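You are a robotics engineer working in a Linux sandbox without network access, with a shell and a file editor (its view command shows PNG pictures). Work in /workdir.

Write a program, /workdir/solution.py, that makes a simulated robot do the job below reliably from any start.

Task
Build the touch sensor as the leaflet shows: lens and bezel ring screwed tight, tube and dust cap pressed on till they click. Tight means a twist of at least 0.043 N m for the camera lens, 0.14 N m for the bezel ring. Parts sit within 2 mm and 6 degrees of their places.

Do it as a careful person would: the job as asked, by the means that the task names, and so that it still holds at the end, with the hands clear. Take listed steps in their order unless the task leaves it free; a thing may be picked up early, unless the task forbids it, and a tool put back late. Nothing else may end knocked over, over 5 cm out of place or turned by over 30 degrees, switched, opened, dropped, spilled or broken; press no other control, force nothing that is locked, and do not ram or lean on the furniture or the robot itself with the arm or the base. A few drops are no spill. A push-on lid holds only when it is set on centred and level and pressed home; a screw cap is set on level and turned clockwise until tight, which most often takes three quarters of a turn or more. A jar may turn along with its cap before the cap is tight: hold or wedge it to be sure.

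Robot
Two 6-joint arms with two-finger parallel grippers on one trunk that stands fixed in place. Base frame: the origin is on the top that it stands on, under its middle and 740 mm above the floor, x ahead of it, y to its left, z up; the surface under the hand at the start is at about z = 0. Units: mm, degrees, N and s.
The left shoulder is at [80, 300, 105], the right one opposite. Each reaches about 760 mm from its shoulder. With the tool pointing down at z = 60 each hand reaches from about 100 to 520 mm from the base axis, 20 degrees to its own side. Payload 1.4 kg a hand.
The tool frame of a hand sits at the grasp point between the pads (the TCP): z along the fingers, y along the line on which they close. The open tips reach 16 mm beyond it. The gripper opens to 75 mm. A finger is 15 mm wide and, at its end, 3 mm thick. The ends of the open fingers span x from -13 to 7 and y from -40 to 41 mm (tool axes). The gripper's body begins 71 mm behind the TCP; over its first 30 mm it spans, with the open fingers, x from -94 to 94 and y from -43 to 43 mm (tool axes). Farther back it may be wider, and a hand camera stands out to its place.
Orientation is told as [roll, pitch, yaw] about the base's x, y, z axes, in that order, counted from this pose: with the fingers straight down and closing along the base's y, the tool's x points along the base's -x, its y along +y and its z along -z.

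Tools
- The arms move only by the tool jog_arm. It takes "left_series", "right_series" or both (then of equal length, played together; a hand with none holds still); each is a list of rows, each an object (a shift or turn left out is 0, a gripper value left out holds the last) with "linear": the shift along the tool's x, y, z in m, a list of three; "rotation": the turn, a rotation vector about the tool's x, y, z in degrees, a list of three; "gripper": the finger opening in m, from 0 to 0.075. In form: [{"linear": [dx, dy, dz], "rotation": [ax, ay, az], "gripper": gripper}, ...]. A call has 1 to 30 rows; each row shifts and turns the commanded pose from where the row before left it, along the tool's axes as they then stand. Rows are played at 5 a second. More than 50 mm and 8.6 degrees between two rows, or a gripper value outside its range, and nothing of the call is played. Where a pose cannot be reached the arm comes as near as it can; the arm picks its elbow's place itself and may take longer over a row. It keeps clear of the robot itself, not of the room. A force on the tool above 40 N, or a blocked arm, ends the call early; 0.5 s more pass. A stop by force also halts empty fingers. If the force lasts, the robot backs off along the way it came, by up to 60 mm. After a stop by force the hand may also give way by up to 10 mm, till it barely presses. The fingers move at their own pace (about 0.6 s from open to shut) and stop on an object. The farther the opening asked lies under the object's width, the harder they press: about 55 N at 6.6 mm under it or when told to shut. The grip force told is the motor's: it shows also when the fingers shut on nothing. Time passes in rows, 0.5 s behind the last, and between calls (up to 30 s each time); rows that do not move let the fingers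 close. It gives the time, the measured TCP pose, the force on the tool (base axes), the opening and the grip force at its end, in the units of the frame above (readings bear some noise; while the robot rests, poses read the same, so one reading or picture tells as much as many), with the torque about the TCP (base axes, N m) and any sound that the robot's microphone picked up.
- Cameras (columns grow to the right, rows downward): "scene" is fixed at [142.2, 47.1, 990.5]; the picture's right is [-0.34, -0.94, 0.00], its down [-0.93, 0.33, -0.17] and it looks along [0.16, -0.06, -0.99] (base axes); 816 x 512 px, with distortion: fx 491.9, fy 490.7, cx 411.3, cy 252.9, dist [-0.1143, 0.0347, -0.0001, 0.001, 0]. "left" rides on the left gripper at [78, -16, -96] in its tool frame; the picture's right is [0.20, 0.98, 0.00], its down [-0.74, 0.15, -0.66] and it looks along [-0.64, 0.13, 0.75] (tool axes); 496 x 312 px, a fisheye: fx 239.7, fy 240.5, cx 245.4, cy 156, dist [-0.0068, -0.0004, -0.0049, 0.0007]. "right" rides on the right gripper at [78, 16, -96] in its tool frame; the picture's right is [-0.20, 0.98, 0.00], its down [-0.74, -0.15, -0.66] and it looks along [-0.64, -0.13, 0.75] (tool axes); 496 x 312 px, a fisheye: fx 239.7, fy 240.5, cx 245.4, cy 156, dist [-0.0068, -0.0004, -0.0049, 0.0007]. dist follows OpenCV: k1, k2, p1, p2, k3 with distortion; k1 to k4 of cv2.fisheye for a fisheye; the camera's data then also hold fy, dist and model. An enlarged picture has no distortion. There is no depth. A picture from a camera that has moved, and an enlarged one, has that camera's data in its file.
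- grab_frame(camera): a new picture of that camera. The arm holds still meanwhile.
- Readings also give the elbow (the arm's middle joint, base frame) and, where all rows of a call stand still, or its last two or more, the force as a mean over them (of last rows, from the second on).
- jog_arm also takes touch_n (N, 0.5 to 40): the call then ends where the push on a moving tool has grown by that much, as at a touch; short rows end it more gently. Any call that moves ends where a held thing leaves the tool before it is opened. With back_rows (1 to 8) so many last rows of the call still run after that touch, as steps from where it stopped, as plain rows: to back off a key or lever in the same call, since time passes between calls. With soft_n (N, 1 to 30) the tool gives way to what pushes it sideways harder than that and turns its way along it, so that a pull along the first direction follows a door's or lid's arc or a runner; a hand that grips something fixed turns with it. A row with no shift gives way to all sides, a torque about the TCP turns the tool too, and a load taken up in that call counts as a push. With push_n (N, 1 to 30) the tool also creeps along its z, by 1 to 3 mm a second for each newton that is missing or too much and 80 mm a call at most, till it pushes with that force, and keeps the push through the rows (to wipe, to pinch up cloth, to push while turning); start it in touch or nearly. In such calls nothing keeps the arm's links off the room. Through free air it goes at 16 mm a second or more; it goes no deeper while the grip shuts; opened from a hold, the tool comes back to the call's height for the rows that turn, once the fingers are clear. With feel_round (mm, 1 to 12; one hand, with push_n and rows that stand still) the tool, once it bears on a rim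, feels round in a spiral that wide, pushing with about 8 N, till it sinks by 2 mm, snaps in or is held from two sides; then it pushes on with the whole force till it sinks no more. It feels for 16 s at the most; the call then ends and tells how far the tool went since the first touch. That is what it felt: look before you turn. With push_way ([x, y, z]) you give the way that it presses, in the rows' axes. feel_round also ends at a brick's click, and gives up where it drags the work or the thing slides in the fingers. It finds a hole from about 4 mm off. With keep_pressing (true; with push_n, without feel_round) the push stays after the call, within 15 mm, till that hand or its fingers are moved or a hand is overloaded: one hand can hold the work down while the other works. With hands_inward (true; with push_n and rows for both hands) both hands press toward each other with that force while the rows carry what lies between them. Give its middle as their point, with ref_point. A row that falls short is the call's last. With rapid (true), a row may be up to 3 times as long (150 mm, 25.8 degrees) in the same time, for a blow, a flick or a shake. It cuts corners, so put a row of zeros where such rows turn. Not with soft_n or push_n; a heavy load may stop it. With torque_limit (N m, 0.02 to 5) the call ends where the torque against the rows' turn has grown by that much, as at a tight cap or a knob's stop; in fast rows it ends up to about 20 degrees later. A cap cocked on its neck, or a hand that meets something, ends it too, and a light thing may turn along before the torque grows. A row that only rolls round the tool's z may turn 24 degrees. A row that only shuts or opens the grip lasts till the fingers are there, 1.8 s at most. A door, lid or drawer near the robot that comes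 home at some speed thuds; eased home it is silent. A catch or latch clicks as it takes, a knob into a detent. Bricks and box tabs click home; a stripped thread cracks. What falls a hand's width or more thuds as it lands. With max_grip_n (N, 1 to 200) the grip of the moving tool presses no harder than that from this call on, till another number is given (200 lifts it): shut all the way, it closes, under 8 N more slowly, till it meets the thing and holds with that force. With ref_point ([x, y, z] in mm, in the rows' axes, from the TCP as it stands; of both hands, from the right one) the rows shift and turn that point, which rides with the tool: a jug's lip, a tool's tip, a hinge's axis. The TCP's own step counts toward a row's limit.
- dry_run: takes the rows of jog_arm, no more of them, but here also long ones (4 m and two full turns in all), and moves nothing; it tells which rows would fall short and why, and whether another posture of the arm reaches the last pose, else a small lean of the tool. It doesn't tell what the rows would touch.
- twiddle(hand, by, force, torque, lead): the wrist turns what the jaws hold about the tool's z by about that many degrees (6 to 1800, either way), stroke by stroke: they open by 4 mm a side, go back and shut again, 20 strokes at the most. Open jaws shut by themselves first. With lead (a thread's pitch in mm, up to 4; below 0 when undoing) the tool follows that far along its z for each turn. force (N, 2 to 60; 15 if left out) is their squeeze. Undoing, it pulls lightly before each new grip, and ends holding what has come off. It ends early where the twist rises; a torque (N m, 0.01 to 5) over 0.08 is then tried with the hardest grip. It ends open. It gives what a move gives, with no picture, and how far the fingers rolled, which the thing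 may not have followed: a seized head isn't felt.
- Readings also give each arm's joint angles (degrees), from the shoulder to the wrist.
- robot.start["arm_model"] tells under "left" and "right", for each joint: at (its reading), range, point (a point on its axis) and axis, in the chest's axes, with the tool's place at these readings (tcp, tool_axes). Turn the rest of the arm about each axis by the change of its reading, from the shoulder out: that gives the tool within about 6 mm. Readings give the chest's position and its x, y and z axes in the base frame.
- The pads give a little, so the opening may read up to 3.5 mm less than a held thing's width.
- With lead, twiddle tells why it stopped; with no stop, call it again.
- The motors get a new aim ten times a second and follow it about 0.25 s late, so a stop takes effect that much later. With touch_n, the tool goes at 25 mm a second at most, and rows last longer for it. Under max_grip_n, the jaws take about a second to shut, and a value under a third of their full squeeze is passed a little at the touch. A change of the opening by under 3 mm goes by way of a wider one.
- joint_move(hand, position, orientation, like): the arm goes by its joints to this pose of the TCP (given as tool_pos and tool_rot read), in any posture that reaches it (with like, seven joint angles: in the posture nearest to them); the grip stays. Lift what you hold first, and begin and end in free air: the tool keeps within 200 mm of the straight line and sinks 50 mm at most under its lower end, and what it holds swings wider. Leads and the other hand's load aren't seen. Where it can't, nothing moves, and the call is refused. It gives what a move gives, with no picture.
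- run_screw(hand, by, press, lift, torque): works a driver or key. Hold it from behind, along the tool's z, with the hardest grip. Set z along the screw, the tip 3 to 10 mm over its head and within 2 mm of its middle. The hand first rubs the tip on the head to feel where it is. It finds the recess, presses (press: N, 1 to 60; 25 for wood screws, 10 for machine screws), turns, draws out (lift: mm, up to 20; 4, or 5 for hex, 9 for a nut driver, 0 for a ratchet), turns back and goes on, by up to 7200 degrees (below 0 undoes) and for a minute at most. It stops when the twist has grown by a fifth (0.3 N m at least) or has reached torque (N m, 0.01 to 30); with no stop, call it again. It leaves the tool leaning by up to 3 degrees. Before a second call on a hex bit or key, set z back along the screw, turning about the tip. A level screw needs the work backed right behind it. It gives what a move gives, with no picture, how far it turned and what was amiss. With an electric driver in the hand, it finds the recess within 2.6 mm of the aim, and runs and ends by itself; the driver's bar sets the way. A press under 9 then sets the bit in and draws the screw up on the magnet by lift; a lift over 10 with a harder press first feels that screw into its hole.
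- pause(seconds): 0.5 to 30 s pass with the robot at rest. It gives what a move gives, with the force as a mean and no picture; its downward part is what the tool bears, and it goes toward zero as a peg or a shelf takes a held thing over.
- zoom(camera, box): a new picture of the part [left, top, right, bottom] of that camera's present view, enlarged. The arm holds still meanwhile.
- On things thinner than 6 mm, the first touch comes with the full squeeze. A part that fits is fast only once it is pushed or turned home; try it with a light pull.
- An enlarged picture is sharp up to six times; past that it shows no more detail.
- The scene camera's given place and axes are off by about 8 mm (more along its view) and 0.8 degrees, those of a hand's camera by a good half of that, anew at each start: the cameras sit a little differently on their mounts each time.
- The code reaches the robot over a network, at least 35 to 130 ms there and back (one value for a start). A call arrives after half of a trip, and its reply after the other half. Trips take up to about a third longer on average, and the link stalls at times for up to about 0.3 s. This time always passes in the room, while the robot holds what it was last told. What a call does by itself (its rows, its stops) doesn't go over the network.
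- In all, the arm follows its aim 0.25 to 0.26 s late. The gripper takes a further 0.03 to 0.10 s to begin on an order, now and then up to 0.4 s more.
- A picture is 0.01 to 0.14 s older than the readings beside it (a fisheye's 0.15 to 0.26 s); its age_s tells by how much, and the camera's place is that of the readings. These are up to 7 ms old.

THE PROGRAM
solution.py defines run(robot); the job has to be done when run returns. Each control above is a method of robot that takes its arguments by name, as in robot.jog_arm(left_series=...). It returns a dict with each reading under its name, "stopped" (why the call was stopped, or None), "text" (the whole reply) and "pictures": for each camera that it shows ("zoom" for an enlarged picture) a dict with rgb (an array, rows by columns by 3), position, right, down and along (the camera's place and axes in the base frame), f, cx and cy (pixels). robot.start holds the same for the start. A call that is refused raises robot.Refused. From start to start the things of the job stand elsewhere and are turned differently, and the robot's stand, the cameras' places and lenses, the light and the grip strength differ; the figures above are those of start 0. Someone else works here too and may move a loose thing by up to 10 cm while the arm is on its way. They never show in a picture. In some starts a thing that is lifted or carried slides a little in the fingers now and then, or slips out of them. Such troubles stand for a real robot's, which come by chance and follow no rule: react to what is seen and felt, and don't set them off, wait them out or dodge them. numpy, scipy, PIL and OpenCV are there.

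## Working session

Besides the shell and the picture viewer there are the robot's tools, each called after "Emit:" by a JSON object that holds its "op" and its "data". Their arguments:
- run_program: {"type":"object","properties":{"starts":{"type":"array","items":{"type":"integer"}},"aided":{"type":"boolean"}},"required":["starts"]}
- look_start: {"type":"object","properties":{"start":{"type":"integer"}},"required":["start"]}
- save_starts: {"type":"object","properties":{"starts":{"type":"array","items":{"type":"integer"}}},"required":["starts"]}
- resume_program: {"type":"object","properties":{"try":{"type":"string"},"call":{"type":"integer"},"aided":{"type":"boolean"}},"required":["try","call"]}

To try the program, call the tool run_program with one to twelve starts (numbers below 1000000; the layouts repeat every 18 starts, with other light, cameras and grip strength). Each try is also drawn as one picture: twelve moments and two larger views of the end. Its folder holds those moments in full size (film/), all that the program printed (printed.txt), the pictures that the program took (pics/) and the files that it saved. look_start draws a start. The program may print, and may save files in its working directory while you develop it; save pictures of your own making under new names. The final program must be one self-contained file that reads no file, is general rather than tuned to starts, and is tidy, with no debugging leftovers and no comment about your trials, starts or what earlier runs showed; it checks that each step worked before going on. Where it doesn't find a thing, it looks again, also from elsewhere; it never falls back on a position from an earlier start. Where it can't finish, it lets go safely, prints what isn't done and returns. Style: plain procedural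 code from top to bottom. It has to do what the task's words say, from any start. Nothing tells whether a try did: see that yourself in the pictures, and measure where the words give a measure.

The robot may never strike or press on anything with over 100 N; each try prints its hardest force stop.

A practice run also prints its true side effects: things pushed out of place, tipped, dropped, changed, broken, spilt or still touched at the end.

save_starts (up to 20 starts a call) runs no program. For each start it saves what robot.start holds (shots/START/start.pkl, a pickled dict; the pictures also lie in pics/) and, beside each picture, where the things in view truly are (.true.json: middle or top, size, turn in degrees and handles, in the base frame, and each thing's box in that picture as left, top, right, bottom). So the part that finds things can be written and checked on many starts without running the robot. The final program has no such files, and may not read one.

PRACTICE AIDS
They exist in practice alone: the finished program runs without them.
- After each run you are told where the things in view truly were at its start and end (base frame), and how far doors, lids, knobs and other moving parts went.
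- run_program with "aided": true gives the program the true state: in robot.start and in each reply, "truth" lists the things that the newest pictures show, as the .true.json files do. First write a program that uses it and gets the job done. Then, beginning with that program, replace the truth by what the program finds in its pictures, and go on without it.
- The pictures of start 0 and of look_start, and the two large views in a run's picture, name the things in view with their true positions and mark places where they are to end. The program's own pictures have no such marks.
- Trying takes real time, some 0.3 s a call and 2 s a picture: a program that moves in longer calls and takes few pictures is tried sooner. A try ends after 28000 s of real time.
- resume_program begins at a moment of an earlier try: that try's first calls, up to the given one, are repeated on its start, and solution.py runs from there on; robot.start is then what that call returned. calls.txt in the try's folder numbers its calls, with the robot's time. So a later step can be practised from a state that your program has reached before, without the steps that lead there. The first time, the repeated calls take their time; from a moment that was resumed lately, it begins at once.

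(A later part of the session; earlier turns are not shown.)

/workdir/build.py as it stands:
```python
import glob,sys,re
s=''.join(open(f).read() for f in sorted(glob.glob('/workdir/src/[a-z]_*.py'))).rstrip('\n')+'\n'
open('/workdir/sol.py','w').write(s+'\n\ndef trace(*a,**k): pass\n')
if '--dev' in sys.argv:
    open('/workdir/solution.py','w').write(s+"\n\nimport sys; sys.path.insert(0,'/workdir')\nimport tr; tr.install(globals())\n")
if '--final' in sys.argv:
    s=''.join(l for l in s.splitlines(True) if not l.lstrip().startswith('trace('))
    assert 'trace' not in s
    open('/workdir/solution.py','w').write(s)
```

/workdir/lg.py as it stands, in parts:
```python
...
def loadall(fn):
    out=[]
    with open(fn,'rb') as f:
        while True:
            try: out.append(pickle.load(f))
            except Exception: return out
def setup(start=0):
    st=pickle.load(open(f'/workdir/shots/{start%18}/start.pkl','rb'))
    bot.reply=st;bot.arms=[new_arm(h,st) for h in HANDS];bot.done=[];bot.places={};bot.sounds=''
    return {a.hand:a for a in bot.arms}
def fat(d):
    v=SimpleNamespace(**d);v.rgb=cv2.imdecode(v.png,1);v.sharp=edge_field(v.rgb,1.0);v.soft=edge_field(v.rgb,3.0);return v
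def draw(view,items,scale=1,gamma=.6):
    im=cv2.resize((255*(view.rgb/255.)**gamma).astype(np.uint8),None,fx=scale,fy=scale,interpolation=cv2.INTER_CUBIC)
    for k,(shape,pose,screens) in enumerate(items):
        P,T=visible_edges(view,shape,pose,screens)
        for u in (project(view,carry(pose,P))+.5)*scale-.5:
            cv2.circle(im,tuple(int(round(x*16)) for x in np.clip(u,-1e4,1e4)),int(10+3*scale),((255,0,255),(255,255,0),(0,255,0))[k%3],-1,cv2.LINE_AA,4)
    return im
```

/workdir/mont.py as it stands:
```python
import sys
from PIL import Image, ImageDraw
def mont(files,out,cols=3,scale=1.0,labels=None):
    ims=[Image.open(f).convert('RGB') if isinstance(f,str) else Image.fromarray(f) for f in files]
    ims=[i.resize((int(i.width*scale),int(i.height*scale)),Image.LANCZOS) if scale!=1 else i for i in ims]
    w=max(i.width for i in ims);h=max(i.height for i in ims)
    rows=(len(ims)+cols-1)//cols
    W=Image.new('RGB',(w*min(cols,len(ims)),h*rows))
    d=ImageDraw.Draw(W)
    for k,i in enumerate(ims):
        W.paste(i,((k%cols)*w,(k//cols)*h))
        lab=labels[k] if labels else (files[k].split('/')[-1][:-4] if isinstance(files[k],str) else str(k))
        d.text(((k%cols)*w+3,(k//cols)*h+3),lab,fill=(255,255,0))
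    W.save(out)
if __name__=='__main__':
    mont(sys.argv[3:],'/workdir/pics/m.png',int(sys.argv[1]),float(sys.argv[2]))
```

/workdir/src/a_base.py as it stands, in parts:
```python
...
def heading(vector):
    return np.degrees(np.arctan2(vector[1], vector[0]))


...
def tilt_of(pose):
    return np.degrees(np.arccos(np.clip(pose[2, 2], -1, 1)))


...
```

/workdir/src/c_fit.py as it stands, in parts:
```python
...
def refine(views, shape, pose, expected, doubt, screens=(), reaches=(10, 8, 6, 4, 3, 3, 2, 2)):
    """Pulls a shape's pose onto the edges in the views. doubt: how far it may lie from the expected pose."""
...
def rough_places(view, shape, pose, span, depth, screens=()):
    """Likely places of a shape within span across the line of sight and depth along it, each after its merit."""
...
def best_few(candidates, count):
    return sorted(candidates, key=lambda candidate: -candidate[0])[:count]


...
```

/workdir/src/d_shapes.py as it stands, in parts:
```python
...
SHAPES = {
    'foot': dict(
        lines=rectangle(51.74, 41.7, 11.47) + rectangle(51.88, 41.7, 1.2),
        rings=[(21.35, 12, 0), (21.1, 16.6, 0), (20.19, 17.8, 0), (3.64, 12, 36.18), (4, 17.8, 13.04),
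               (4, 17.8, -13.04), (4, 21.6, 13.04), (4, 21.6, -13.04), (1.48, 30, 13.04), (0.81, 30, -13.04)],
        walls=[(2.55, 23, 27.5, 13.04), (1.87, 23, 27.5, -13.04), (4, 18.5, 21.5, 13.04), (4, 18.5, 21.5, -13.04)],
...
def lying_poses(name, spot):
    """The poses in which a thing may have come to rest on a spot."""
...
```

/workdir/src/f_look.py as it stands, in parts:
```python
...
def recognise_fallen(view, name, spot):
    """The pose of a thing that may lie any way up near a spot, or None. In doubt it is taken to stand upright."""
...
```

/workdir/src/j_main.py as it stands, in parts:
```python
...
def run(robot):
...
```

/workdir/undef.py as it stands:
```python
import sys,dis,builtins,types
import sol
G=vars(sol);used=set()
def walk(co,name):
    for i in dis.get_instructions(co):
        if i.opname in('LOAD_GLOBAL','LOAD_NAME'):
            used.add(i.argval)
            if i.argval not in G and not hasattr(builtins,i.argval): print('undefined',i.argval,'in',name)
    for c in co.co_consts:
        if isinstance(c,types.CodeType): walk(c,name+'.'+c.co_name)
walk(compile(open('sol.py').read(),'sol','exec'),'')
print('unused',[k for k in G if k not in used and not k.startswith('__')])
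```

```bash
cd /workdir && cat src/h_handle.py
```

```text
# ---------------------------------------------------------------- picking up and putting down

MOST_LEAN = 42      # any more, and the gripper's body would meet the table
GENTLY = dict(board=20, lens=20)    # the squeeze for the delicate parts


def reach_at(height):
    """How far from its base an arm can hold its fingers straight down, with the TCP at this height."""
    return 468 - 0.25 * height - 0.005 * height ** 2


def hover_height(name):
    """The height of a part's underside as it comes over the build."""
    return max([HEIGHT['foot']] + [SEAT[part] + HEIGHT[part] for part in ORDER[:ORDER.index(name)]]) + 16


def can_build(arm, name, spots, margin=0):
    """At which of these places of the foot an arm can put a part on."""
    distance = np.linalg.norm(spots[..., :2] - arm.base[:2], axis=-1)
    return ((distance > 180 + margin) & (distance < reach_at(hover_height(name) + TIPS[name] + 4) - margin)
            & (np.linalg.norm(spots[..., :2], axis=-1) > 120 + margin))


def hand_yaw(pose, yaw):
    """The yaw of a hand that stands over a thing, turned from it by yaw about the thing's own axis."""
    return heading(pose[:3, :3] @ along(yaw + 90)) - 90


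def twist_at(arm, pose, yaw=0.0):
    return wrap(hand_yaw(pose, yaw) - heading(pose[:3, 3] - arm.base))


def opening_for(width):
    return min(75, width + 22)


def obstacles_near(name, spot):
    heights = height_map(name)
    near = (heights > 0) & (distances(spot) < 170)
    return np.c_[PLAN[near], heights[near]].astype(np.float32)


def crowding(tool, width, obstacles):
    """A cost for how near the open hand comes to obstacles."""
    offsets = carry(tool, hand_points(opening_for(width))).astype(np.float32)[:, None] - obstacles
    offsets[..., 2] = np.maximum(offsets[..., 2], 0)
    shortfall = np.maximum(0, 18 - np.sqrt((offsets ** 2).sum(-1).min(1, initial=1e4))) ** 2
    return shortfall.max() / 30 + shortfall.mean() / 8


def new_grasp(name, arm, yaw, lean):
    """A way to take a thing: the hand is turned from it by yaw, and leans about the line on which it closes."""
    tilt, width, tips = tilt_of(bot.places[name]), WIDTH[name], TIPS[name]
    if name == 'board' and tilt > 50:
        width, tips = 36.5 if yaw % 180 else 20, -3
    for part in ('tube', 'bezel'):
        if name == 'foot' and part in bot.done:
            width, tips = WIDTH[part], SEAT[part] + TIPS[part]
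    return SimpleNamespace(name=name, arm=arm, yaw=yaw, lean=lean, width=width, tips=tips, level=tilt < LEVEL,
                           twist=twist_at(arm, bot.places[name], yaw))


def grasp_pose(grasp, over=None):
    """The tool round the thing, or with its fingertips so far over the thing's top."""
    pose = bot.places[grasp.name]
    pads = upright(carry(pose, (0, 0, grasp.tips + 4)), hand_yaw(pose, grasp.yaw))
    tool = pads @ frame(axes=turn([0, -grasp.lean, 0]) @ DOWN) @ frame((0, 0, -12 if grasp.level else -9))
    heights, lowest = carry(pose, hull(grasp.name))[:, 2], carry(tool, hand_points(grasp.width))[:, 2].min()
    return raised(tool, max(0, heights.min() + 2.5 - lowest) if over is None else heights.max() + over - lowest)


def goes_straight_on(grasp):
    """Whether a part in this grasp can be put on the foot without changing hands or grasps."""
    if grasp.name == 'foot' or not grasp.level or abs(grasp.lean) > 12:
        return False
    foot = bot.places['foot']
    fits = grasp.name != 'board' or (grasp.yaw % 180 == 0 and abs(twist_at(grasp.arm, foot, grasp.yaw)) < 110)
    return fits and can_build(grasp.arm, grasp.name, foot[:3, 3])


def grasp_cost(grasp, obstacles):
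    arm, pose, tool = grasp.arm, bot.places[grasp.name], grasp_pose(grasp)
    distance, skew = apart(pose[:3, 3], arm.base), tilt_of(inverse(pose) @ tool @ frame(axes=DOWN))
    cost = (crowding(tool, grasp.width, obstacles) + skew / (8 if grasp.level else 12) + 0.6 * (grasp.twist / 90) ** 2
            + max(0, distance - 400) / 40 + distance / 500 + 0.3 * arm.parked)
    if grasp.name != 'foot':
        cost += 6 * (not goes_straight_on(grasp)) + apart(bot.places['foot'][:3, 3], arm.base) / 200
    return cost + 4 * sum(tried.arm is arm and abs(tried.twist - grasp.twist) < 20 and tried.lean == grasp.lean
                          for tried in bot.failed_grasps)


def grasps(name, arms):
    """All ways to take a thing, the best first. One that has fallen over is taken so that it can be set upright."""
    pose, options = bot.places[name], []
    for arm in arms:
        if LEVEL < tilt_of(pose) < 180 - LEVEL:
            yaws = (0, 180) if abs(pose[2, 1]) < abs(pose[2, 0]) else (90, 270)
        else:
            yaws = (0, 90, 180, 270) if name == 'board' else np.arange(-176, 177, 16) - twist_at(arm, pose)
        leans = np.arange(-24, 25, 12) if tilt_of(pose) < LEVEL else np.linspace(-MOST_LEAN, MOST_LEAN, 7)
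        options += [new_grasp(name, arm, yaw, lean) for yaw in yaws for lean in leans
                    if apart(pose[:3, 3], arm.base) < 620 and abs(twist_at(arm, pose, yaw)) < 115]
    obstacles = obstacles_near(name, pose[:3, 3])
    return sorted(options, key=lambda grasp: grasp_cost(grasp, obstacles))


def go_over(name, arms):
    """Brings an open hand over a thing, ready for the best grasp that it can get to."""
    for grasp in grasps(name, arms):
        arm, tool = grasp.arm, grasp_pose(grasp)
        if not in_reach(arm, frame(8 * along(heading(tool[:3, 3] - arm.base))) @ raised(tool, 5)):
            continue
        make_way_for(arm)
        if grip_width(arm) < 70:
            set_fingers(arm, 75)
        above = grasp_pose(grasp, over=45)
        above[2, 3] = max(above[2, 3], safe_heights(arm, [tool])[0])
        path = route(arm, above, [raised(tool, 25), tool])
        trace('grasp', name, arm.hand, 'cost', grasp_cost(grasp, obstacles_near(name, tool[:3, 3])), 'twist', grasp.twist, 'lean', grasp.lean, path is not None)
        if path:
            travel(arm, above, path)
            return grasp
    raise Trouble(f'no hand can get to the {name}')


def note_held(arm, tool, pose):
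    """Keeps where a thing sits in the fingers. A round one is counted as having the hand's yaw."""
    arm.held = inverse(tool) @ pose
    if arm.holding not in MARKS:
        arm.held = arm.held @ upright((0, 0, 0), heading(arm.held[1, :3]) - 90)


def measure_held(arm, screens=()):
    name, shape = arm.holding, shape_of(arm.holding)
    view = hand_view(arm, (tool_pose(arm) @ arm.held)[:3, 3], RADIUS[name] + 18 + 0.3 * HEIGHT[name])
    for span in (4, 12):
        pose, agreement = fit([view], shape, [view.tool @ arm.held], span, span, span, view.screens + list(screens))
        trace('held', name, gap_between(view.tool @ arm.held, pose), agreement, keep=(view, shape, pose))
        if agreement > AGREES:
            note_held(arm, view.tool, pose)
            return view
    raise Trouble(f'the {name} does not sit well in the fingers')


def get_set_over(name, arms):
    """Follows a thing with a hand till the hand stands over it, ready for a grasp."""
    for _ in range(5):
        believed, grasp = bot.places[name], go_over(name, arms)
        pose = locate(grasp.arm, name)
        if pose is None:
            del bot.places[name]
            raise Trouble(f'the {name} is not where it was')
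        step = gap_between(tool_pose(grasp.arm), grasp_pose(grasp))
        if (np.hypot(*step[:2]) < 18 and abs(step[5]) < 15 and pose[:3, 2] @ believed[:3, 2] > 0.95
                and grasp.level == (tilt_of(pose) < LEVEL)):
            return grasp
    raise Trouble(f'the hand does not get over the {name}')


def pick_up(name, arms):
    """Takes a thing and gives the grasp."""
    grasp = get_set_over(name, arms)
    arm = grasp.arm
    bot.failed_grasps.append(grasp)
    if opening_for(grasp.width) < 75:
        set_fingers(arm, opening_for(grasp.width))
    glide(arm, grasp_pose(grasp, over=10))
    look_again(arm, name, 8)
    glide(arm, raised(grasp_pose(grasp), 2), pace=10)
    pose = look_again(arm, name, 5)
    settle(arm, grasp_pose(grasp), (0, 0, 14), 1.0, vertical=1.3, angular=1.2, tries=6)
    if np.linalg.norm(gap_between(tool_pose(arm), grasp_pose(grasp))[:3]) > 5:
        raise Trouble(f'the fingers do not get round the {name}')
    set_fingers(arm, 0, GENTLY.get(name, 200))
    trace('closed', name, grip_width(arm))
    if not grips(arm, grasp.width):
        raise Trouble(f'the fingers missed the {name}')
    arm.holding, arm.width = name, grasp.width
    note_held(arm, tool_pose(arm), pose)
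    bot.failed_grasps.pop()
    bot.scene_places[name] = None
    del bot.places[name]
    glide(arm, raised(tool_pose(arm), 32 if name == 'foot' else 20))
    measure_held(arm)
    return grasp


def let_go(arm):
    """Opens the fingers and lifts them clear of the thing. Gives the thing's pose."""
    relax(arm, 2)
    tool, name, arm.holding = tool_pose(arm), arm.holding, None
    set_fingers(arm, opening_for(arm.width), squeeze=200)
    rise = carry(tool @ arm.held, hull(name))[:, 2].max() + 14 - carry(tool, (0, 0, 16))[2]
    glide(arm, raised(tool_pose(arm), rise), pace=10)
    return tool @ arm.held


def set_down_pose(arm):
    """The tool's pose, closing along y, that stands the held thing on the origin as upright as the hand can lean."""
    tool = upright((0, 0, 0), 90 - heading(inverse(arm.held)[:3, 1])) @ inverse(arm.held)
    lean = np.degrees(np.arctan2(tool[0, 2], -tool[2, 2]))
    tool = frame(axes=turn([0, lean - np.clip(lean, -MOST_LEAN, MOST_LEAN), 0])) @ tool
    lowest = min(carry(tool @ arm.held, hull(arm.holding))[:, 2].min(), carry(tool, hand_points(arm.width))[:, 2].min())
    return frame(-np.r_[middle_of(arm.holding, tool @ arm.held)[:2], lowest]) @ tool


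def put_down(arm, spot, taker=None):
    """Stands the held thing on the table, turned so that it is easy to take again."""
    name, options, over_origin = arm.holding, [], set_down_pose(arm)
    obstacles, tilt = obstacles_near(name, spot), tilt_of(over_origin @ arm.held)
    for twist in range(-105, 106, 15):
        tool = upright((*spot[:2], 0), heading(spot[:2] - arm.base[:2]) + twist) @ over_origin
        cost = crowding(tool, arm.width, obstacles) + (abs(abs(twist) - 90) / 20 if tilt > 15 else abs(twist) / 100)
        if name == 'board' and taker and tilt < 50:
            places = tool @ arm.held, bot.places['foot']
            twists = np.abs([[twist_at(taker, place, yaw) for place in places] for yaw in (0, 180)])
            cost += (twists.sum(1) / 100 + np.maximum(0, twists.max(1) - 90) / 2).min()
        options.append((-cost, tool))
    for _, tool in best_few(options, len(options)):
        above = raised(tool, 35 if name == 'foot' else 22)
        path = in_reach(arm, raised(tool, 10)) and route(arm, above, [tool])
        if path:
            travel(arm, above, path)
            for depth in (4, 9, 14):
                glide(arm, raised(tool, -depth), pace=6)
                trace('put down', name, tool_pose(arm)[2, 3] - tool[2, 3], 'tilt', tilt, 'twist', stance(arm, tool)[3])
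                if tool_pose(arm)[2, 3] > tool[2, 3] - depth + 3:
                    break
            if tilt_of(tool @ frame(axes=DOWN)) > 30:
                bot.fallen, bot.lost_at, bot.ruled_out = name, spot, []
            pose = let_go(arm)
            bot.places[name] = upright((*middle_of(name, pose)[:2], 0), heading(pose[:3, 0]))
            return
    raise Trouble(f'the {name} cannot be put down')


def room_map(without):
    """For each place on the table, how far it is to the nearest obstacle."""
    return cv2.distanceTransform((height_map(without) == 0).astype(np.uint8), cv2.DIST_L2, 5) * 2 * CELL


def awkwardness(arm):
    distance = distances(arm.base)
    return np.maximum(0, distance - 370) / 12 + np.maximum(0, 220 - distance) / 8 + 1e3 * (distance > 440)


def set_aside(arm):
    """Puts the held thing on a free spot, where the arm that is nearest to the foot can take it."""
    name, foot = arm.holding, bot.places.get('foot')
    taker = None if foot is None else min(bot.arms, key=lambda other: apart(foot[:3, 3], other.base))
    leaning = tilt_of(arm.held @ frame(axes=DOWN)) > 30
    room, wanted = room_map(name), 130 if leaning else RADIUS[name] + 45
    cost = (np.maximum(0, wanted - room) / 4 + 1e4 * (room < RADIUS[name] + 6) + awkwardness(arm)
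            + awkwardness(arm if leaning else taker or arm) + distances(tool_pose(arm)[:3, 3]) / 150)
    trace('set aside', name, PLAN[np.unravel_index(cost.argmin(), cost.shape)], cost.min())
    put_down(arm, PLAN[np.unravel_index(cost.argmin(), cost.shape)], taker)


def handovers(spots, margin):
    """The number of parts that would have to change hands, with the foot at these places."""
    count = 0
    for name in ORDER[len(bot.done):]:
        builders = [can_build(arm, name, spots, margin) for arm in bot.arms]
        takers = [name not in bot.places or apart(bot.places[name][:3, 3], arm.base) < 455 for arm in bot.arms]
        direct = (builders[0] & takers[0]) | (builders[1] & takers[1])
        count = count + np.where(direct, 0, np.where(builders[0] | builders[1], 1, 20))
    return count


def better_foot_spot():
    """A place for the foot that is worth moving it to, and the arm to move it; or None."""
    here = bot.places['foot'][:3, 3]
    arm, room = min(bot.arms, key=lambda other: apart(here, other.base)), room_map('foot')
    cost = (handovers(PLAN, 22) + 3 + distances(here) / 150 + np.maximum(0, 84 - room) / 8
            + 1e3 * (room < 66) + awkwardness(arm))
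    best = np.unravel_index(cost.argmin(), cost.shape)
    trace('foot spot', here[:2], handovers(here, 0), PLAN[best], cost[best], room[best])
    return (PLAN[best], arm) if cost[best] < handovers(here, 0) else None


def bring_foot_in_reach():
    move = better_foot_spot()
    if move:
        spot, arm = move
        pick_up('foot', [arm])
        put_down(arm, spot)
```

```bash
cd /workdir && cat src/i_build.py src/j_main.py; cat lg.py; cat sm.py; cat ed.py
```

```text
# ---------------------------------------------------------------- putting a part on

# Heights at which a part is lined up anew, before it goes down over something.
STOPS = dict(tube=(29,), bezel=(88,))
# How the aim is shifted, along and across the camera's view, from try to try.
SHIFTS = ((0, 0), (0, 0), (1.2, 0), (-1.2, 0), (0, 1.2), (0, -1.2))


def over_foot(arm, height, yaw, shift=(0, 0)):
    """The tool's pose that has the held part on the foot's axis, at this height and yaw."""
    return bot.places['foot'] @ upright((0, 0, height), yaw) @ frame((*shift, 0)) @ inverse(arm.held)


def held_place(arm):
    """Where the held part is in the foot's frame."""
    return (inverse(bot.places['foot']) @ tool_pose(arm) @ arm.held)[:3, 3]


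def come_over_foot(arm):
    """Brings the held part over the foot. Gives the yaw at which it is to go on."""
    name = arm.holding
    for _ in range(4):
        search(['foot'])
        foot = bot.places['foot']
        yaws = [0] if name == 'board' else np.array([0, 30, -30, 60, -60, 90, -90]) - twist_at(arm, foot)
        for yaw in yaws:
            above, seated = over_foot(arm, hover_height(name), yaw), over_foot(arm, SEAT[name], yaw)
            path = in_reach(arm, raised(above, -18), seated) and route(arm, above, [seated])
            if path:
                break
        else:
            raise Trouble(f'the {arm.hand} hand cannot put the {name} on')
        travel(arm, above, path)
        if locate(arm, 'foot') is None:
            del bot.places['foot']
        elif np.hypot(*held_place(arm)[:2]) < 15 and abs(gap_between(foot, bot.places['foot'])[5]) < 12:
            return yaw
    raise Trouble('the foot is not found under the hand')


def gauge(arm):
    """Measures the held part and the foot under it. Tells whether the foot is still there."""
    shape, foot = shape_of('foot'), bot.places['foot']
    close = measure_held(arm, [(shape, foot)])
    wide = view_of(arm, 'foot', foot, 5)
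    found, agreement = fit([wide, close], shape, [foot], 5, 5, 1.5, wide.screens + held_screen(arm, wide))
    if agreement > AGREES - 0.04:
        bot.places['foot'] = found
    trace('gauge', held_place(arm), gap_between(foot, found), agreement, keep=(wide, shape, found))
    return agreement > AGREES - 0.04


def shoulder_way(arm):
    """How the held part moves with a degree of the shoulder alone."""
    tool, rates = true_chain(arm, joints(arm))
    return rates_at(rates, tool[:3, :3] @ arm.held[:3, 3])[:3, 1]


def line_up(arm, height, yaw, shift, slack):
    """Holds the part so that the shoulder alone will take it to the foot's axis at this height, 4 mm lower."""
    def goal():
        way = shoulder_way(arm)
        return frame(way / way[2] * 4) @ over_foot(arm, height, yaw, shift)

    regain_step(arm)
    glide(arm, raised(goal(), 2), pace=8)
    for round_ in range(3):
        if not gauge(arm):
            return False
        miss = np.hypot(*gap_between(tool_pose(arm) @ arm.held, goal() @ arm.held)[:2])
        if miss > 1.4 * slack or round_ == 0:
            settle(arm, goal(), arm.held[:3, 3], slack, vertical=1.3, angular=0.7, tries=10)
        if miss < 2.5 * slack and round_ > 0 or slack > 0.9:
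            break
    return True


def sink(arm, height):
    """Lowers the part to a height, or till it bears. The other joints stay stuck, so the part cannot stray."""
    step = 1 / abs(shoulder_way(arm)[2])
    aim = joints(arm) + SAG
    aim[1] += FRICTION[1] + 1.5 * step
    for _ in range(12):
        aim[1] += 1.5 * step
        follow(arm, [aim.copy()])
        if held_place(arm)[2] < height or (aim - SAG - joints(arm))[1] > FRICTION[1] + 4 * step:
            break
    trace('sunk', held_place(arm), _)


def press(arm, yaw, shift, force):
    """Presses the part down, rocking the wrist a little against friction. Gives the height that it comes to."""
    aim = bearing(arm, postures(arm, [over_foot(arm, held_place(arm)[2], yaw, shift)])[0], force)
    aim[1] += FRICTION[1]
    rocking = [aim + 0.9 * np.r_[0, 0, 0, along(angle)] for angle in range(0, 480, 60)]
    follow(arm, list(np.linspace(arm.aim, aim, 3)[1:]) + rocking + [aim])
    trace('pressed', force, held_place(arm), bot.reply[arm.hand + '_wrist_force'], bot.reply.get('heard'))
    return held_place(arm)[2]


def slide_home(arm, yaw, shift):
    """Lets a part in as far as it goes without force. Tells whether it went."""
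    name = arm.holding
    rest = THREADS.get(name, SEAT[name])
    entered = ENTRY[name] - min(3, 0.55 * (ENTRY[name] - rest))
    sink(arm, entered - 0.5)
    if held_place(arm)[2] > entered and all(press(arm, yaw, shift, force) > entered for force in (2, 4)):
        return False
    if held_place(arm)[2] > rest + 3:
        glide(arm, over_foot(arm, rest, yaw), pace=3, rest=0)
    return any(press(arm, yaw, (0, 0), force) < rest + 2 for force in (2, 4, 7))


def snap_home(arm, yaw, shift):
    """Presses a part on till it clicks. Tells whether it did."""
    name, bot.sounds = arm.holding, ''
    sink(arm, ENTRY[name] - 3)
    for force in (3, 6, 10, 14, 18, 22, 26, 30):
        height = press(arm, yaw, shift, force)
        if 'snap' in bot.sounds or 'click' in bot.sounds:
            press(arm, yaw, (0, 0), force)
            return True
        if force >= 6 and height > ENTRY[name] + 2.5:
            break
    return False


def insert(arm):
    """Puts the held part in its place on the foot and lets go."""
    name, yaw = arm.holding, None
    for shift in SHIFTS:
        if yaw is None:
            yaw = come_over_foot(arm)
            if not all(line_up(arm, height - 4, yaw, (0, 0), 1.0) for height in STOPS.get(name, ())):
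                yaw = None
                continue
        if not line_up(arm, ENTRY[name] - 0.5, yaw, shift, 0.45 if name == 'board' else 0.65):
            yaw = None
        elif (snap_home if name in SNAPS else slide_home)(arm, yaw, shift):
            if name in SNAPS:
                relax(arm, 4)
            bot.seats[name], bot.turned = THREADS.get(name, SEAT[name]), 0
            let_go(arm)
            return
        else:
            relax(arm, 3)
            glide(arm, raised(tool_pose(arm), ENTRY[name] + 5 - held_place(arm)[2]), pace=4)
    raise Trouble(f'the {name} does not go on')


def turning_pose(arm, name, twist, rise=0):
    """The tool round a part on the build, along its axis."""
    foot = bot.places['foot']
    return foot @ upright((0, 0, SEAT[name] + TIPS[name] + 17.5 + rise), twist - twist_at(arm, foot)) @ frame(axes=DOWN)


def clear_of(name):
    """How far the fingers rise from their grip on a part to be clear of it."""
    return HEIGHT[name] - TIPS[name] + 14


def visit_foot(name):
    """Brings an empty hand over the part that is on the build. Gives its arm."""
    for _ in range(4):
        search(['foot'])
        foot = bot.places['foot']
        arm = min(bot.arms, key=lambda other: abs(apart(foot[:3, 3], other.base) - 270) + 30 * other.parked)
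        set_fingers(arm, 75, squeeze=200)
        goals = (turning_pose(arm, name, twist, clear_of(name) + 8) for twist in (0, 45, -45, 90, -90))
        travel(arm, next((goal for goal in goals if route(arm, goal)), turning_pose(arm, name, 0, clear_of(name))))
        if locate(arm, 'foot') is None:
            del bot.places['foot']
        elif apart(foot[:3, 3], bot.places['foot'][:3, 3]) < 15:
            return arm
    raise Trouble('the foot is not found under the hand')


def find_foot_under(arm):
    """Measures the whole build under the hand afresh."""
    view = view_of(arm, 'foot', bot.places['foot'], 12)
    pose = recognise(view, 'foot', bot.places['foot'], 12, 6, 1.5, 24, AGREES - 0.04)
    if pose is None:
        raise Trouble('the foot is no longer where it was seen')
    bot.places['foot'] = pose
    return view


def looks_seated(arm, name):
    """Whether the camera shows a part straight and at its height on the build."""
    find_foot_under(arm)
    foot, beneath = bot.places['foot'], {part: seat for part, seat in bot.seats.items() if part != name}
    seat = foot @ frame((0, 0, bot.seats[name]))
    view = view_of(arm, name, seat, 14)
    screens = view.screens + [(stack_shape(beneath), foot)]
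    pose, agreement = fit([view], SHAPES[name], [raised(seat, 2)], 4, 5, 3, screens)
    offset = inverse(seat) @ pose
    trace('inspect', name, offset[:3, 3], tilt_of(offset), agreement, keep=(view, SHAPES[name], pose))
    return agreement > AGREES and np.hypot(*offset[:2, 3]) < 2.5 and offset[2, 3] < 2.2 and tilt_of(offset) < 5


def inspect(arm, name):
    """Looks at a part that was let go on the build, in doubt from a second side. Tells whether it sits right."""
    if grip_width(arm) < 70:
        set_fingers(arm, 75)
    if looks_seated(arm, name):
        return True
    twist = stance(arm, tool_pose(arm))[3]
    roll_to(arm, name, twist - np.copysign(55, twist), clear_of(name) + 8)
    return looks_seated(arm, name)


# ---------------------------------------------------------------- screwing

# The twist that counts as tight (N m), the push while turning, and the squeeze, at which the pads slip before
# the thread can come to harm.
TIGHT, PUSH, SQUEEZE = dict(lens=0.10, bezel=0.24), dict(lens=1, bezel=5), dict(lens=21, bezel=24)
THREAD_TURN = 1090      # about how far both threads turn till they are home


def roll_to(arm, name, twist, rise=0):
    """Swings the open hand round a part."""
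    start = stance(arm, tool_pose(arm))[3]
    twists = start + (twist - start) * eased(int(abs(twist - start) / 5.2) + 3)
    follow(arm, with_lead(arm, postures(arm, [turning_pose(arm, name, side, rise) for side in twists])), rest=1)


def stroke_ends(arm, name):
    """The twists between which the hand can swing round a part."""
    for ends in ((105, -105), (60, -105), (105, -60), (60, -60), (20, -80), (80, -20), (30, -30)):
        twists = np.r_[np.linspace(stance(arm, tool_pose(arm))[3], ends[0], 10), np.linspace(ends[0], ends[1] - 8, 15)]
        poses = [turning_pose(arm, name, twist) for twist in twists]
        if in_reach(arm, *poses) and passable(arm, postures(arm, poses)):
            return ends
    raise Trouble(f'there is no room to turn the {name}')


def turn_on(arm, name, angle):
    """Turns the gripped part clockwise from wherever the hand has yielded to. Gives the twist that it takes."""
    here, spin = tool_pose(arm), np.r_[0, 0, 0, -angle * bot.places['foot'][:3, 2]]
    shares = np.linspace(0, 1, int(angle / 7) + 2)[1:]
    follow(arm, with_lead(arm, postures(arm, [nudged(here, spin * share) for share in shares]), PUSH[name]))
    bot.turned += angle
    bot.seats[name] = np.interp(bot.turned, (0, THREAD_TURN), (THREADS[name], SEAT[name]))
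    trace('turn', stance(arm, tool_pose(arm))[3], bot.reply[arm.hand + '_torque'][2], grip_width(arm), gap_between(turning_pose(arm, name, stance(arm, tool_pose(arm))[3]), tool_pose(arm)), bot.reply[arm.hand + '_wrist_force'], bot.reply.get('heard', ''))
    return bot.reply[arm.hand + '_torque'][2]


def screw(arm, name):
    """Turns a part clockwise, stroke by stroke, till it is tight."""
    regain_step(arm)
    first, last = stroke_ends(arm, name)
    arm.anchors.append(None)
    for twist in (last, (first + last) / 2, first):
        roll_to(arm, name, twist, clear_of(name))
        take_note(arm, 'foot', find_foot_under(arm), bot.places['foot'])
    trace('errors', arm.errors)
    set_fingers(arm, opening_for(WIDTH[name]))
    glide(arm, turning_pose(arm, name, first), pace=10)
    pieces, tight = round((first - last) / 20), False
    for _ in range(int(1.6 * THREAD_TURN / (first - last))):
        find_foot_under(arm)
        settle(arm, turning_pose(arm, name, first), (0, 0, 12), 1.0, vertical=1.5, angular=0.7, tries=6)
        set_fingers(arm, 0, SQUEEZE[name])
        if not grips(arm, WIDTH[name]):
            raise Trouble(f'the fingers missed the {name}')
        tight = any(turn_on(arm, name, (first - last) / pieces) > TIGHT[name] and turn_on(arm, name, 7) > TIGHT[name]
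                    for _ in range(pieces))
        relax(arm)
        set_fingers(arm, opening_for(WIDTH[name]), squeeze=200)
        if tight:
            break
        roll_to(arm, name, first)
    glide(arm, raised(tool_pose(arm), clear_of(name)), pace=10)
    if not tight:
        raise Trouble(f'the {name} does not get tight')
    bot.seats[name] = SEAT[name]
    if bot.turned < 0.85 * THREAD_TURN and not inspect(arm, name):
        raise Trouble(f'the {name} jams before it is home')


# ---------------------------------------------------------------- the job

PATIENCE = 900      # seconds for one part


def free_hands():
    """After a mishap: stands a held thing on the table, or opens the fingers and lifts them clear."""
    for arm in bot.arms:
        if arm.holding and grips(arm, arm.width):
            set_aside(arm)
        elif arm.holding or not arm.parked:
            if arm.holding:
                bot.lost_at, bot.ruled_out, arm.holding = tool_pose(arm)[:3, 3], [], None
            set_fingers(arm, min(75, grip_width(arm) + 14), squeeze=200)
            relax(arm)
            here = tool_pose(arm)
            glide(arm, raised(here, max(0, safe_heights(arm, [here])[0] - here[2, 3])), pace=12)


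def add_part(name):
    """Brings one part from wherever it lies to its place. Tells whether it is there, or was only handed on."""
    if name in bot.seats:
        arm = visit_foot(name)
    else:
        search(['foot', name])
        bring_foot_in_reach()
        bot.lost_at = bot.places[name][:3, 3]
        grasp = pick_up(name, bot.arms)
        arm = grasp.arm
        if not goes_straight_on(grasp):
            set_aside(arm)
            return False
        insert(arm)
    if name not in SNAPS and bot.turned == 0 and not inspect(arm, name):
        bot.places[name] = bot.places['foot'] @ frame((0, 0, bot.seats.pop(name)))
        raise Trouble(f'the {name} does not sit right')
    if name in THREADS:
        screw(arm, name)
    return True


def keep_trying(name):
    """Works on a part till it is in its place, or till there is no more hope. Tells whether it is."""
    bot.failed_grasps, bot.fallen, bot.ruled_out, mishap = [], None, [], False
    trace('=====', name, part=name)
    give_up_at = bot.reply['t'] + PATIENCE
    for _ in range(14):
        try:
            if mishap:
                free_hands()
            mishap = False
            if add_part(name):
                return True
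        except (Trouble, bot.robot.Refused) as trouble:
            print(f'{name}: {trouble}')
            bot.fallen, mishap = name, True
        if bot.reply['t'] > give_up_at:
            break
    return False


def get_ready():
    scan_scene(bot.robot.start['pictures']['scene'], [])
    for arm in bot.arms:
        regain_step(arm)
        path = route(arm, pose_at(arm, 210, 0, 125))
        if path:
            follow(arm, with_lead(arm, path), rest=2)
        find_mount(arm)
    search(['foot'] + ORDER)


def run(robot):
    bot.robot, bot.reply, bot.sounds = robot, robot.start, ''
    bot.arms = [new_arm(hand, robot.start) for hand in HANDS]
    bot.places, bot.scene_places, bot.seats, bot.done = {}, {}, {}, []
    bot.mat, bot.fallen, bot.lost_at = np.zeros(PLAN.shape[:2], bool), None, np.zeros(3)
    try:
        get_ready()
    except (Trouble, robot.Refused) as trouble:
        print(trouble)
    for name in ORDER:
        if not keep_trying(name):
            break
        bot.done.append(name)
    try:
        free_hands()
        make_way_for()
    except (Trouble, robot.Refused) as trouble:
        print(trouble)
    left = ORDER[len(bot.done):]
    print('Not done: ' + ', '.join(left) if left else 'The touch sensor is built.')
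"""log helpers"""
import pickle,sys,io
import numpy as np,cv2
import sol
from sol import *
np.set_printoptions(precision=2,suppress=True,linewidth=200)
def loadall(fn):
    out=[]
    with open(fn,'rb') as f:
        while True:
            try: out.append(pickle.load(f))
            except Exception: return out
def setup(start=0):
    st=pickle.load(open(f'/workdir/shots/{start%18}/start.pkl','rb'))
    bot.reply=st;bot.arms=[new_arm(h,st) for h in HANDS];bot.done=[];bot.places={};bot.sounds=''
    return {a.hand:a for a in bot.arms}
def fat(d):
    v=SimpleNamespace(**d);v.rgb=cv2.imdecode(v.png,1);v.sharp=edge_field(v.rgb,1.0);v.soft=edge_field(v.rgb,3.0);return v
def draw(view,items,scale=1,gamma=.6):
    im=cv2.resize((255*(view.rgb/255.)**gamma).astype(np.uint8),None,fx=scale,fy=scale,interpolation=cv2.INTER_CUBIC)
    for k,(shape,pose,screens) in enumerate(items):
        P,T=visible_edges(view,shape,pose,screens)
        for u in (project(view,carry(pose,P))+.5)*scale-.5:
            cv2.circle(im,tuple(int(round(x*16)) for x in np.clip(u,-1e4,1e4)),int(10+3*scale),((255,0,255),(255,255,0),(0,255,0))[k%3],-1,cv2.LINE_AA,4)
    return im
"""sm.py RUN: one-line-per-event summary of all starts in a run"""
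import sys,glob,re
for f in sorted(glob.glob(f'/workdir/runs/{sys.argv[1]}*/out.txt')):
    o=[];press=0;g=0;turn=[];st=0
    def flush():
        global press,g,turn,st
        if g: o.append(f'g{g}p{press}s{st}')
        if turn: o.append(f'turn{len(turn)}:{max(turn[:-2],default=0):.2f}/{turn[-1]:.2f}')
        press=g=st=0;turn=[]
    for l in open(f):
        l=re.sub(' +',' ',l);w=l.split()
        if len(w)<2: continue
        if not w[0].isdigit(): o.append('\n   !'+l.strip()[:150]);continue
        if w[1]=='=====': flush();o.append(f'| {w[2]}@{w[0]}')
        elif w[1]=='gauge': g+=1
        elif w[1]=='pressed': press+=1
        elif w[1]=='settled': st+=int(w[2])
        elif w[1]=='turn': turn.append(float(w[3]))
        elif w[1]=='set': o.append('relay' if w[3]!='foot' else 'footmove')
        elif w[1]=='inspect' and w[2]!='foot': m=re.findall(r'-?[\d.]+',l.split(w[2],1)[1]);flush();o.append(f'[{m[2]} {m[4]}]')
        elif w[1]=='MOVED': o.append(f'<moved {w[3]}@{w[0]}>')
        elif w[1] in('PRINT','REFUSED') or (w[1]=='NOTE' and 'stopped' in l): flush();o.append(f'\n   *{w[0]} '+' '.join(w[2:])[:130]+'\n   ')
        elif w[1]=='END': flush();o.append(f'END {w[0]} real {w[3]}')
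    print(f.split('/')[-2],' '.join(o))
def sub(fn,a,b,n=1):
    fn='/workdir/src/'+[f for f in __import__('os').listdir('/workdir/src') if f.startswith(fn+'_')][0]
    s=open(fn).read();assert s.count(a)>=1,(fn,a);assert n==0 or s.count(a)==n,(fn,a,s.count(a));open(fn,'w').write(s.replace(a,b))
def cut(fn,a,b,new):
    fn='/workdir/src/'+[f for f in __import__('os').listdir('/workdir/src') if f.startswith(fn+'_')][0]
    s=open(fn).read();i=s.index(a);j=len(s) if b is None else s.index(b,i);open(fn,'w').write(s[:i]+new+s[j:])
```

```bash
cd /workdir && echo '{}' > mode.json && python3 build.py --dev && python3 undef.py; sed -i "s/bot.done=\[\];bot.places={}/bot.done=[];bot.seats={};bot.scene_places={};bot.fallen=None;bot.ruled_out=[];bot.failed_grasps=[];bot.lost_at=np.zeros(3);bot.mat=np.zeros(PLAN.shape[:2],bool);bot.places={}/" lg.py
cat > t11.py <<'E'
from lg import *
import time
def tr(*a,**k): print('   ',*a)
sol.trace=tr
setup(3)
for run,idx in(('016_start3',range(14,20)),('017_start4',(18,19,21,22))):
    V=loadall(f'runs/{run}/views.pkl')
    for i in idx:
        d=V[i];v=fat(d['view']);T=d['truth']['camera board']
        if not hasattr(v,'tool'): print('scene');continue
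        # spot: ray through picture centre hits z=7
        h,w=v.rgb.shape[:2];ray=v.pose[:3,:3]@np.r_[(np.array([w/2,h/2])-v.centre)/v.f,1];p=v.pose[:3,3]+ray*(7-v.pose[2,3])/ray[2];p[2]=0
        t=time.time();print(run,i,d['tag'],T['centre'],T['tilt'],T['foot_top_z'])
        pose=recognise_fallen(v,'board',p)
        print('  ->',None if pose is None else (pose[:3,3],tilt_of(pose)),time.time()-t)
E
python3 t11.py
```

```text
unused ['run']
016_start3 14 recognise board [310.0, -198.0, 8.0] 180 [0.0, 16.0]
    fallen board [ 309.26 -202.72    0.  ] ['1:0.51', '31:0.22', '57:0.29', '90:0.30', '122:0.46', '150:0.29', '179:0.69']
  -> (array([ 311.32, -203.49,   15.02]), np.float64(178.79577489827517)) 23.063945531845093
016_start3 15 recognise board [310.0, -198.0, 8.0] 180 [0.0, 16.0]
    fallen board [ 315.95 -204.05    0.  ] ['2:0.49', '29:0.24', '58:0.31', '90:0.28', '121:0.45', '151:0.26', '179:0.69']
  -> (array([ 311.84, -203.21,   14.79]), np.float64(178.92286000184433)) 30.047056674957275
016_start3 16 recognise board [310.0, -198.0, 8.0] 180 [0.0, 16.0]
    fallen board [ 318.53 -203.59    0.  ] ['1:0.48', '29:0.21', '61:0.18', '90:0.29', '118:0.40', '150:0.28', '179:0.68']
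  -> (array([ 311.76, -202.95,   15.05]), np.float64(179.05243563150168)) 43.20402789115906
016_start3 17 recognise board [310.0, -198.0, 8.0] 180 [0.0, 16.0]
    fallen board [ 313.57 -203.28    0.  ] ['1:0.51', '30:0.24', '62:0.31', '92:0.31', '119:0.45', '150:0.23', '179:0.74']
  -> (array([ 312.49, -203.69,   15.23]), np.float64(179.06338366144834)) 17.888376474380493
016_start3 18 recognise board [310.0, -198.0, 8.0] 180 [0.0, 16.0]
    fallen board [ 319.83 -203.98    0.  ] ['0:0.40', '30:0.25', '61:0.26', '91:0.30', '119:0.31', '151:0.19', '179:0.67']
  -> (array([ 313.05, -204.18,   14.52]), np.float64(179.15372199527715)) 28.03977060317993
016_start3 19 recognise board [310.0, -198.0, 8.0] 180 [0.0, 16.0]
    fallen board [ 323.46 -204.45    0.  ] ['1:0.41', '28:0.26', '62:0.24', '91:0.28', '120:0.28', '148:0.31', '179:0.57']
  -> (array([ 312.79, -204.33,   15.05]), np.float64(179.3244251294543)) 40.21130657196045
017_start4 18 recognise board [200.0, 81.0, 15.0] 25 [-1.0, 31.0]
    fallen board [194.4  75.5   0. ] ['1:0.36', '31:0.28', '62:0.36', '89:0.39', '117:0.39', '150:0.27', '177:0.31']
  -> (array([186.31,  78.84,  13.25]), np.float64(88.57644009862435)) 26.71240520477295
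017_start4 19 recognise board [200.0, 81.0, 15.0] 25 [-1.0, 31.0]
    fallen board [197.01  81.78   0.  ] ['2:0.36', '29:0.27', '62:0.36', '88:0.39', '119:0.41', '149:0.27', '177:0.33']
  -> (array([194.31,  81.32,  16.85]), np.float64(119.2048137439763)) 28.016813039779663
017_start4 21 recognise board [200.0, 81.0, 15.0] 25 [-1.0, 31.0]
    fallen board [195.35  76.2    0.  ] ['2:0.36', '30:0.28', '61:0.36', '88:0.39', '118:0.36', '148:0.29', '178:0.36']
  -> (array([186.17,  78.72,  14.41]), np.float64(88.26199049734447)) 27.953259706497192
017_start4 22 recognise board [200.0, 81.0, 15.0] 25 [-1.0, 31.0]
    fallen board [196.72  81.77   0.  ] ['1:0.37', '30:0.32', '61:0.36', '88:0.40', '117:0.43', '149:0.28', '176:0.38']
  -> (array([195.58,  82.06,  12.95]), np.float64(117.2608257002658)) 28.788394451141357
```

```bash
cd /workdir && nproc && cat vw.py && python3 vw.py 017_start4 4 1 0 18 19 21 22; cat > t12.py <<'E'
from lg import *
import time,cProfile,pstats
setup(3)
d=loadall('runs/017_start4/views.pkl')[18];v=fat(d['view']);print(v.rgb.shape,v.f)
cProfile.run("recognise_fallen(v,'board',np.array([194.,75,0]))",'/tmp/p')
pstats.Stats('/tmp/p').sort_stats('tottime').print_stats(10)
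E
python3 t12.py | head -30
```

```text
2
"""vw.py RUN COLS SCALE DRAW idx..  -> pics/m.png"""
from lg import *
from mont import mont
V={d['n']:d for d in loadall(f'runs/{sys.argv[1]}/views.pkl')}
ims=[];lab=[]
for i in map(int,sys.argv[5:]):
    d=V[i];v=fat(d['view'])
    ims.append(draw(v,[(d['shape'],d['pose'],v.screens)] if int(sys.argv[4]) else [],float(sys.argv[3])));lab.append(f"#{i} {d['tag']}"[:30])
mont(ims,'pics/m.png',int(sys.argv[2]),1,lab)
(496, 496, 3) 1066.7
Tue Dec 22 02:00:11 2026    /tmp/p

         738690 function calls in 34.119 seconds

   Ordered by: internal time
   List reduced from 180 to 10 due to restriction <10>

   ncalls  tottime  percall  cumtime  percall filename:lineno(function)
     1568   11.028    0.007   11.028    0.007 {remap}
      192    9.402    0.049   32.944    0.172 /workdir/sol.py:496(rough_places)
     1568    5.004    0.003   19.879    0.013 /workdir/sol.py:372(edge_strength)
     6904    1.645    0.000    1.645    0.000 {method 'astype' of 'numpy.ndarray' objects}
     1568    0.936    0.001    0.936    0.001 /workdir/sol.py:377(saturate)
      248    0.478    0.002    2.164    0.009 /workdir/sol.py:432(visible_edges)
     6804    0.449    0.000    0.449    0.000 {method 'reduce' of 'numpy.ufunc' objects}
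      496    0.443    0.001    0.449    0.001 /workdir/sol.py:412(inside)
      248    0.424    0.002    1.101    0.004 /workdir/sol.py:388(outline)
```

View /workdir/pics/m.png

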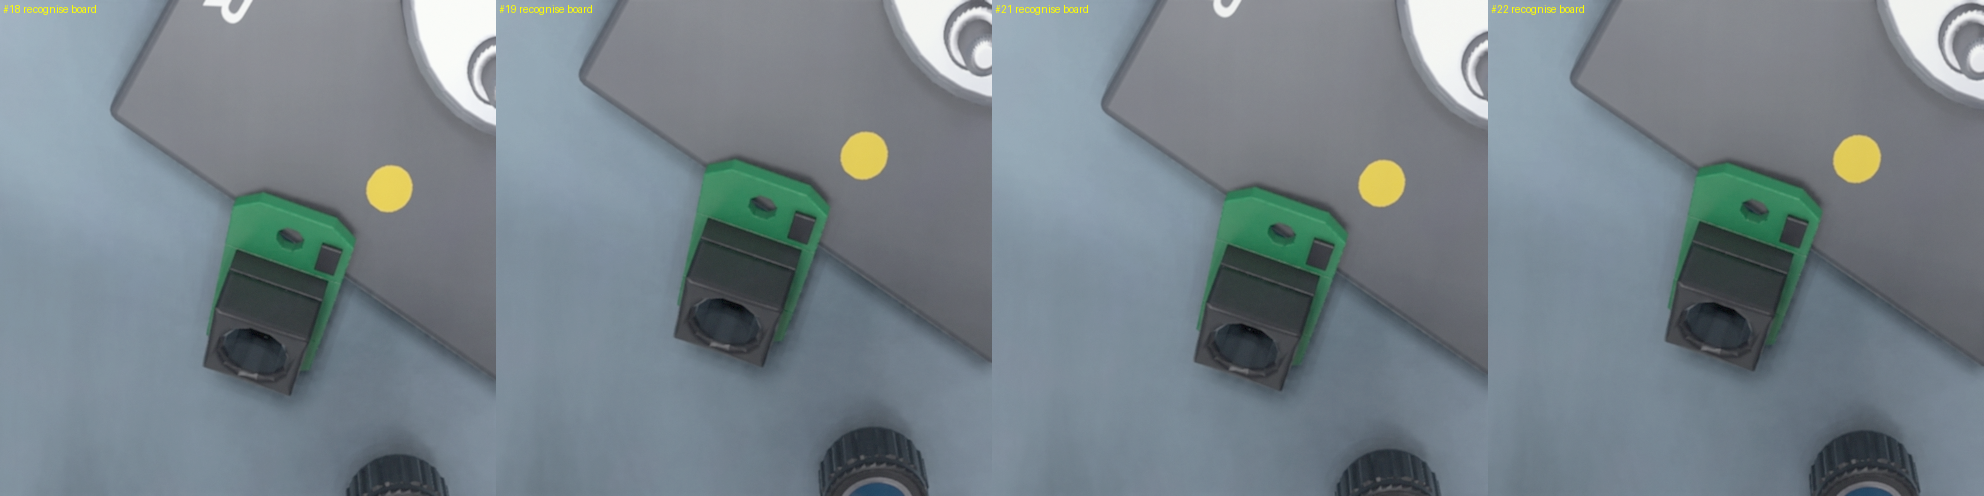

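```bash
cd /workdir && cat > t12.py <<'E'
from lg import *
from mont import mont
import time
setup(3)
d=loadall('runs/017_start4/views.pkl')[18];v=fat(d['view']);print(d['truth']['camera board'])
spot=np.array([194.,75,0]);t=time.time()
G=[g for g in lying_poses('board',spot) if abs(tilt_of(g)-30)<1]
S=[(m,s,g) for g in G for m,s in best_few(rough_places(v,SHAPES['board'],g,11,0,v.screens),1)]
print(time.time()-t,len(G))
ims=[]
for m,s,g in best_few(S,12):
    p,a=refine([v],SHAPES['board'],s,g,[11,11,11,12,12,14],v.screens,(14,12,10,8,6,5,4,3,3,2,2))
    print(round(m,3),heading(g[:3,2]).round(),heading(g[:3,0]).round(),'->',round(a,2),tilt_of(p).round(),p[:3,3]);ims.append(draw(v,[(SHAPES['board'],p,v.screens)],.6))
print(time.time()-t)
mont(ims,'pics/m.png',6,1,[str(i) for i in range(12)])
E
python3 t12.py
```

```text
{'name': 'camera board', 'centre': [200.0, 81.0, 15.0], 'size': [36.0, 20.0, 16.0], 'yaw': 21.0, 'tilt': 25, 'foot_top_z': [-1.0, 31.0]}
0.5845308303833008 24
0.723 30.0 30.0 -> 0.25 31.0 [195.41  81.31  10.01]
0.656 0.0 0.0 -> 0.23 29.0 [195.08  83.15  12.06]
0.643 -150.0 -150.0 -> 0.21 28.0 [198.4   83.25   8.99]
0.64 -60.0 30.0 -> 0.25 30.0 [198.51  85.21   9.08]
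0.612 60.0 60.0 -> 0.22 29.0 [195.7   77.85  15.38]
0.592 120.0 -150.0 -> 0.21 34.0 [200.35  82.71   7.43]
0.592 -90.0 -0.0 -> 0.2 29.0 [197.81  84.78   8.68]
0.585 180.0 180.0 -> 0.19 28.0 [198.86  81.81   9.08]
0.583 90.0 180.0 -> 0.23 30.0 [200.23  80.28   7.41]
0.577 -30.0 -30.0 -> 0.2 30.0 [195.63  85.17  11.82]
0.574 90.0 90.0 -> 0.21 33.0 [193.02  75.81  10.01]
0.569 60.0 150.0 -> 0.19 32.0 [197.47  77.72  10.57]
1.4690399169921875
```

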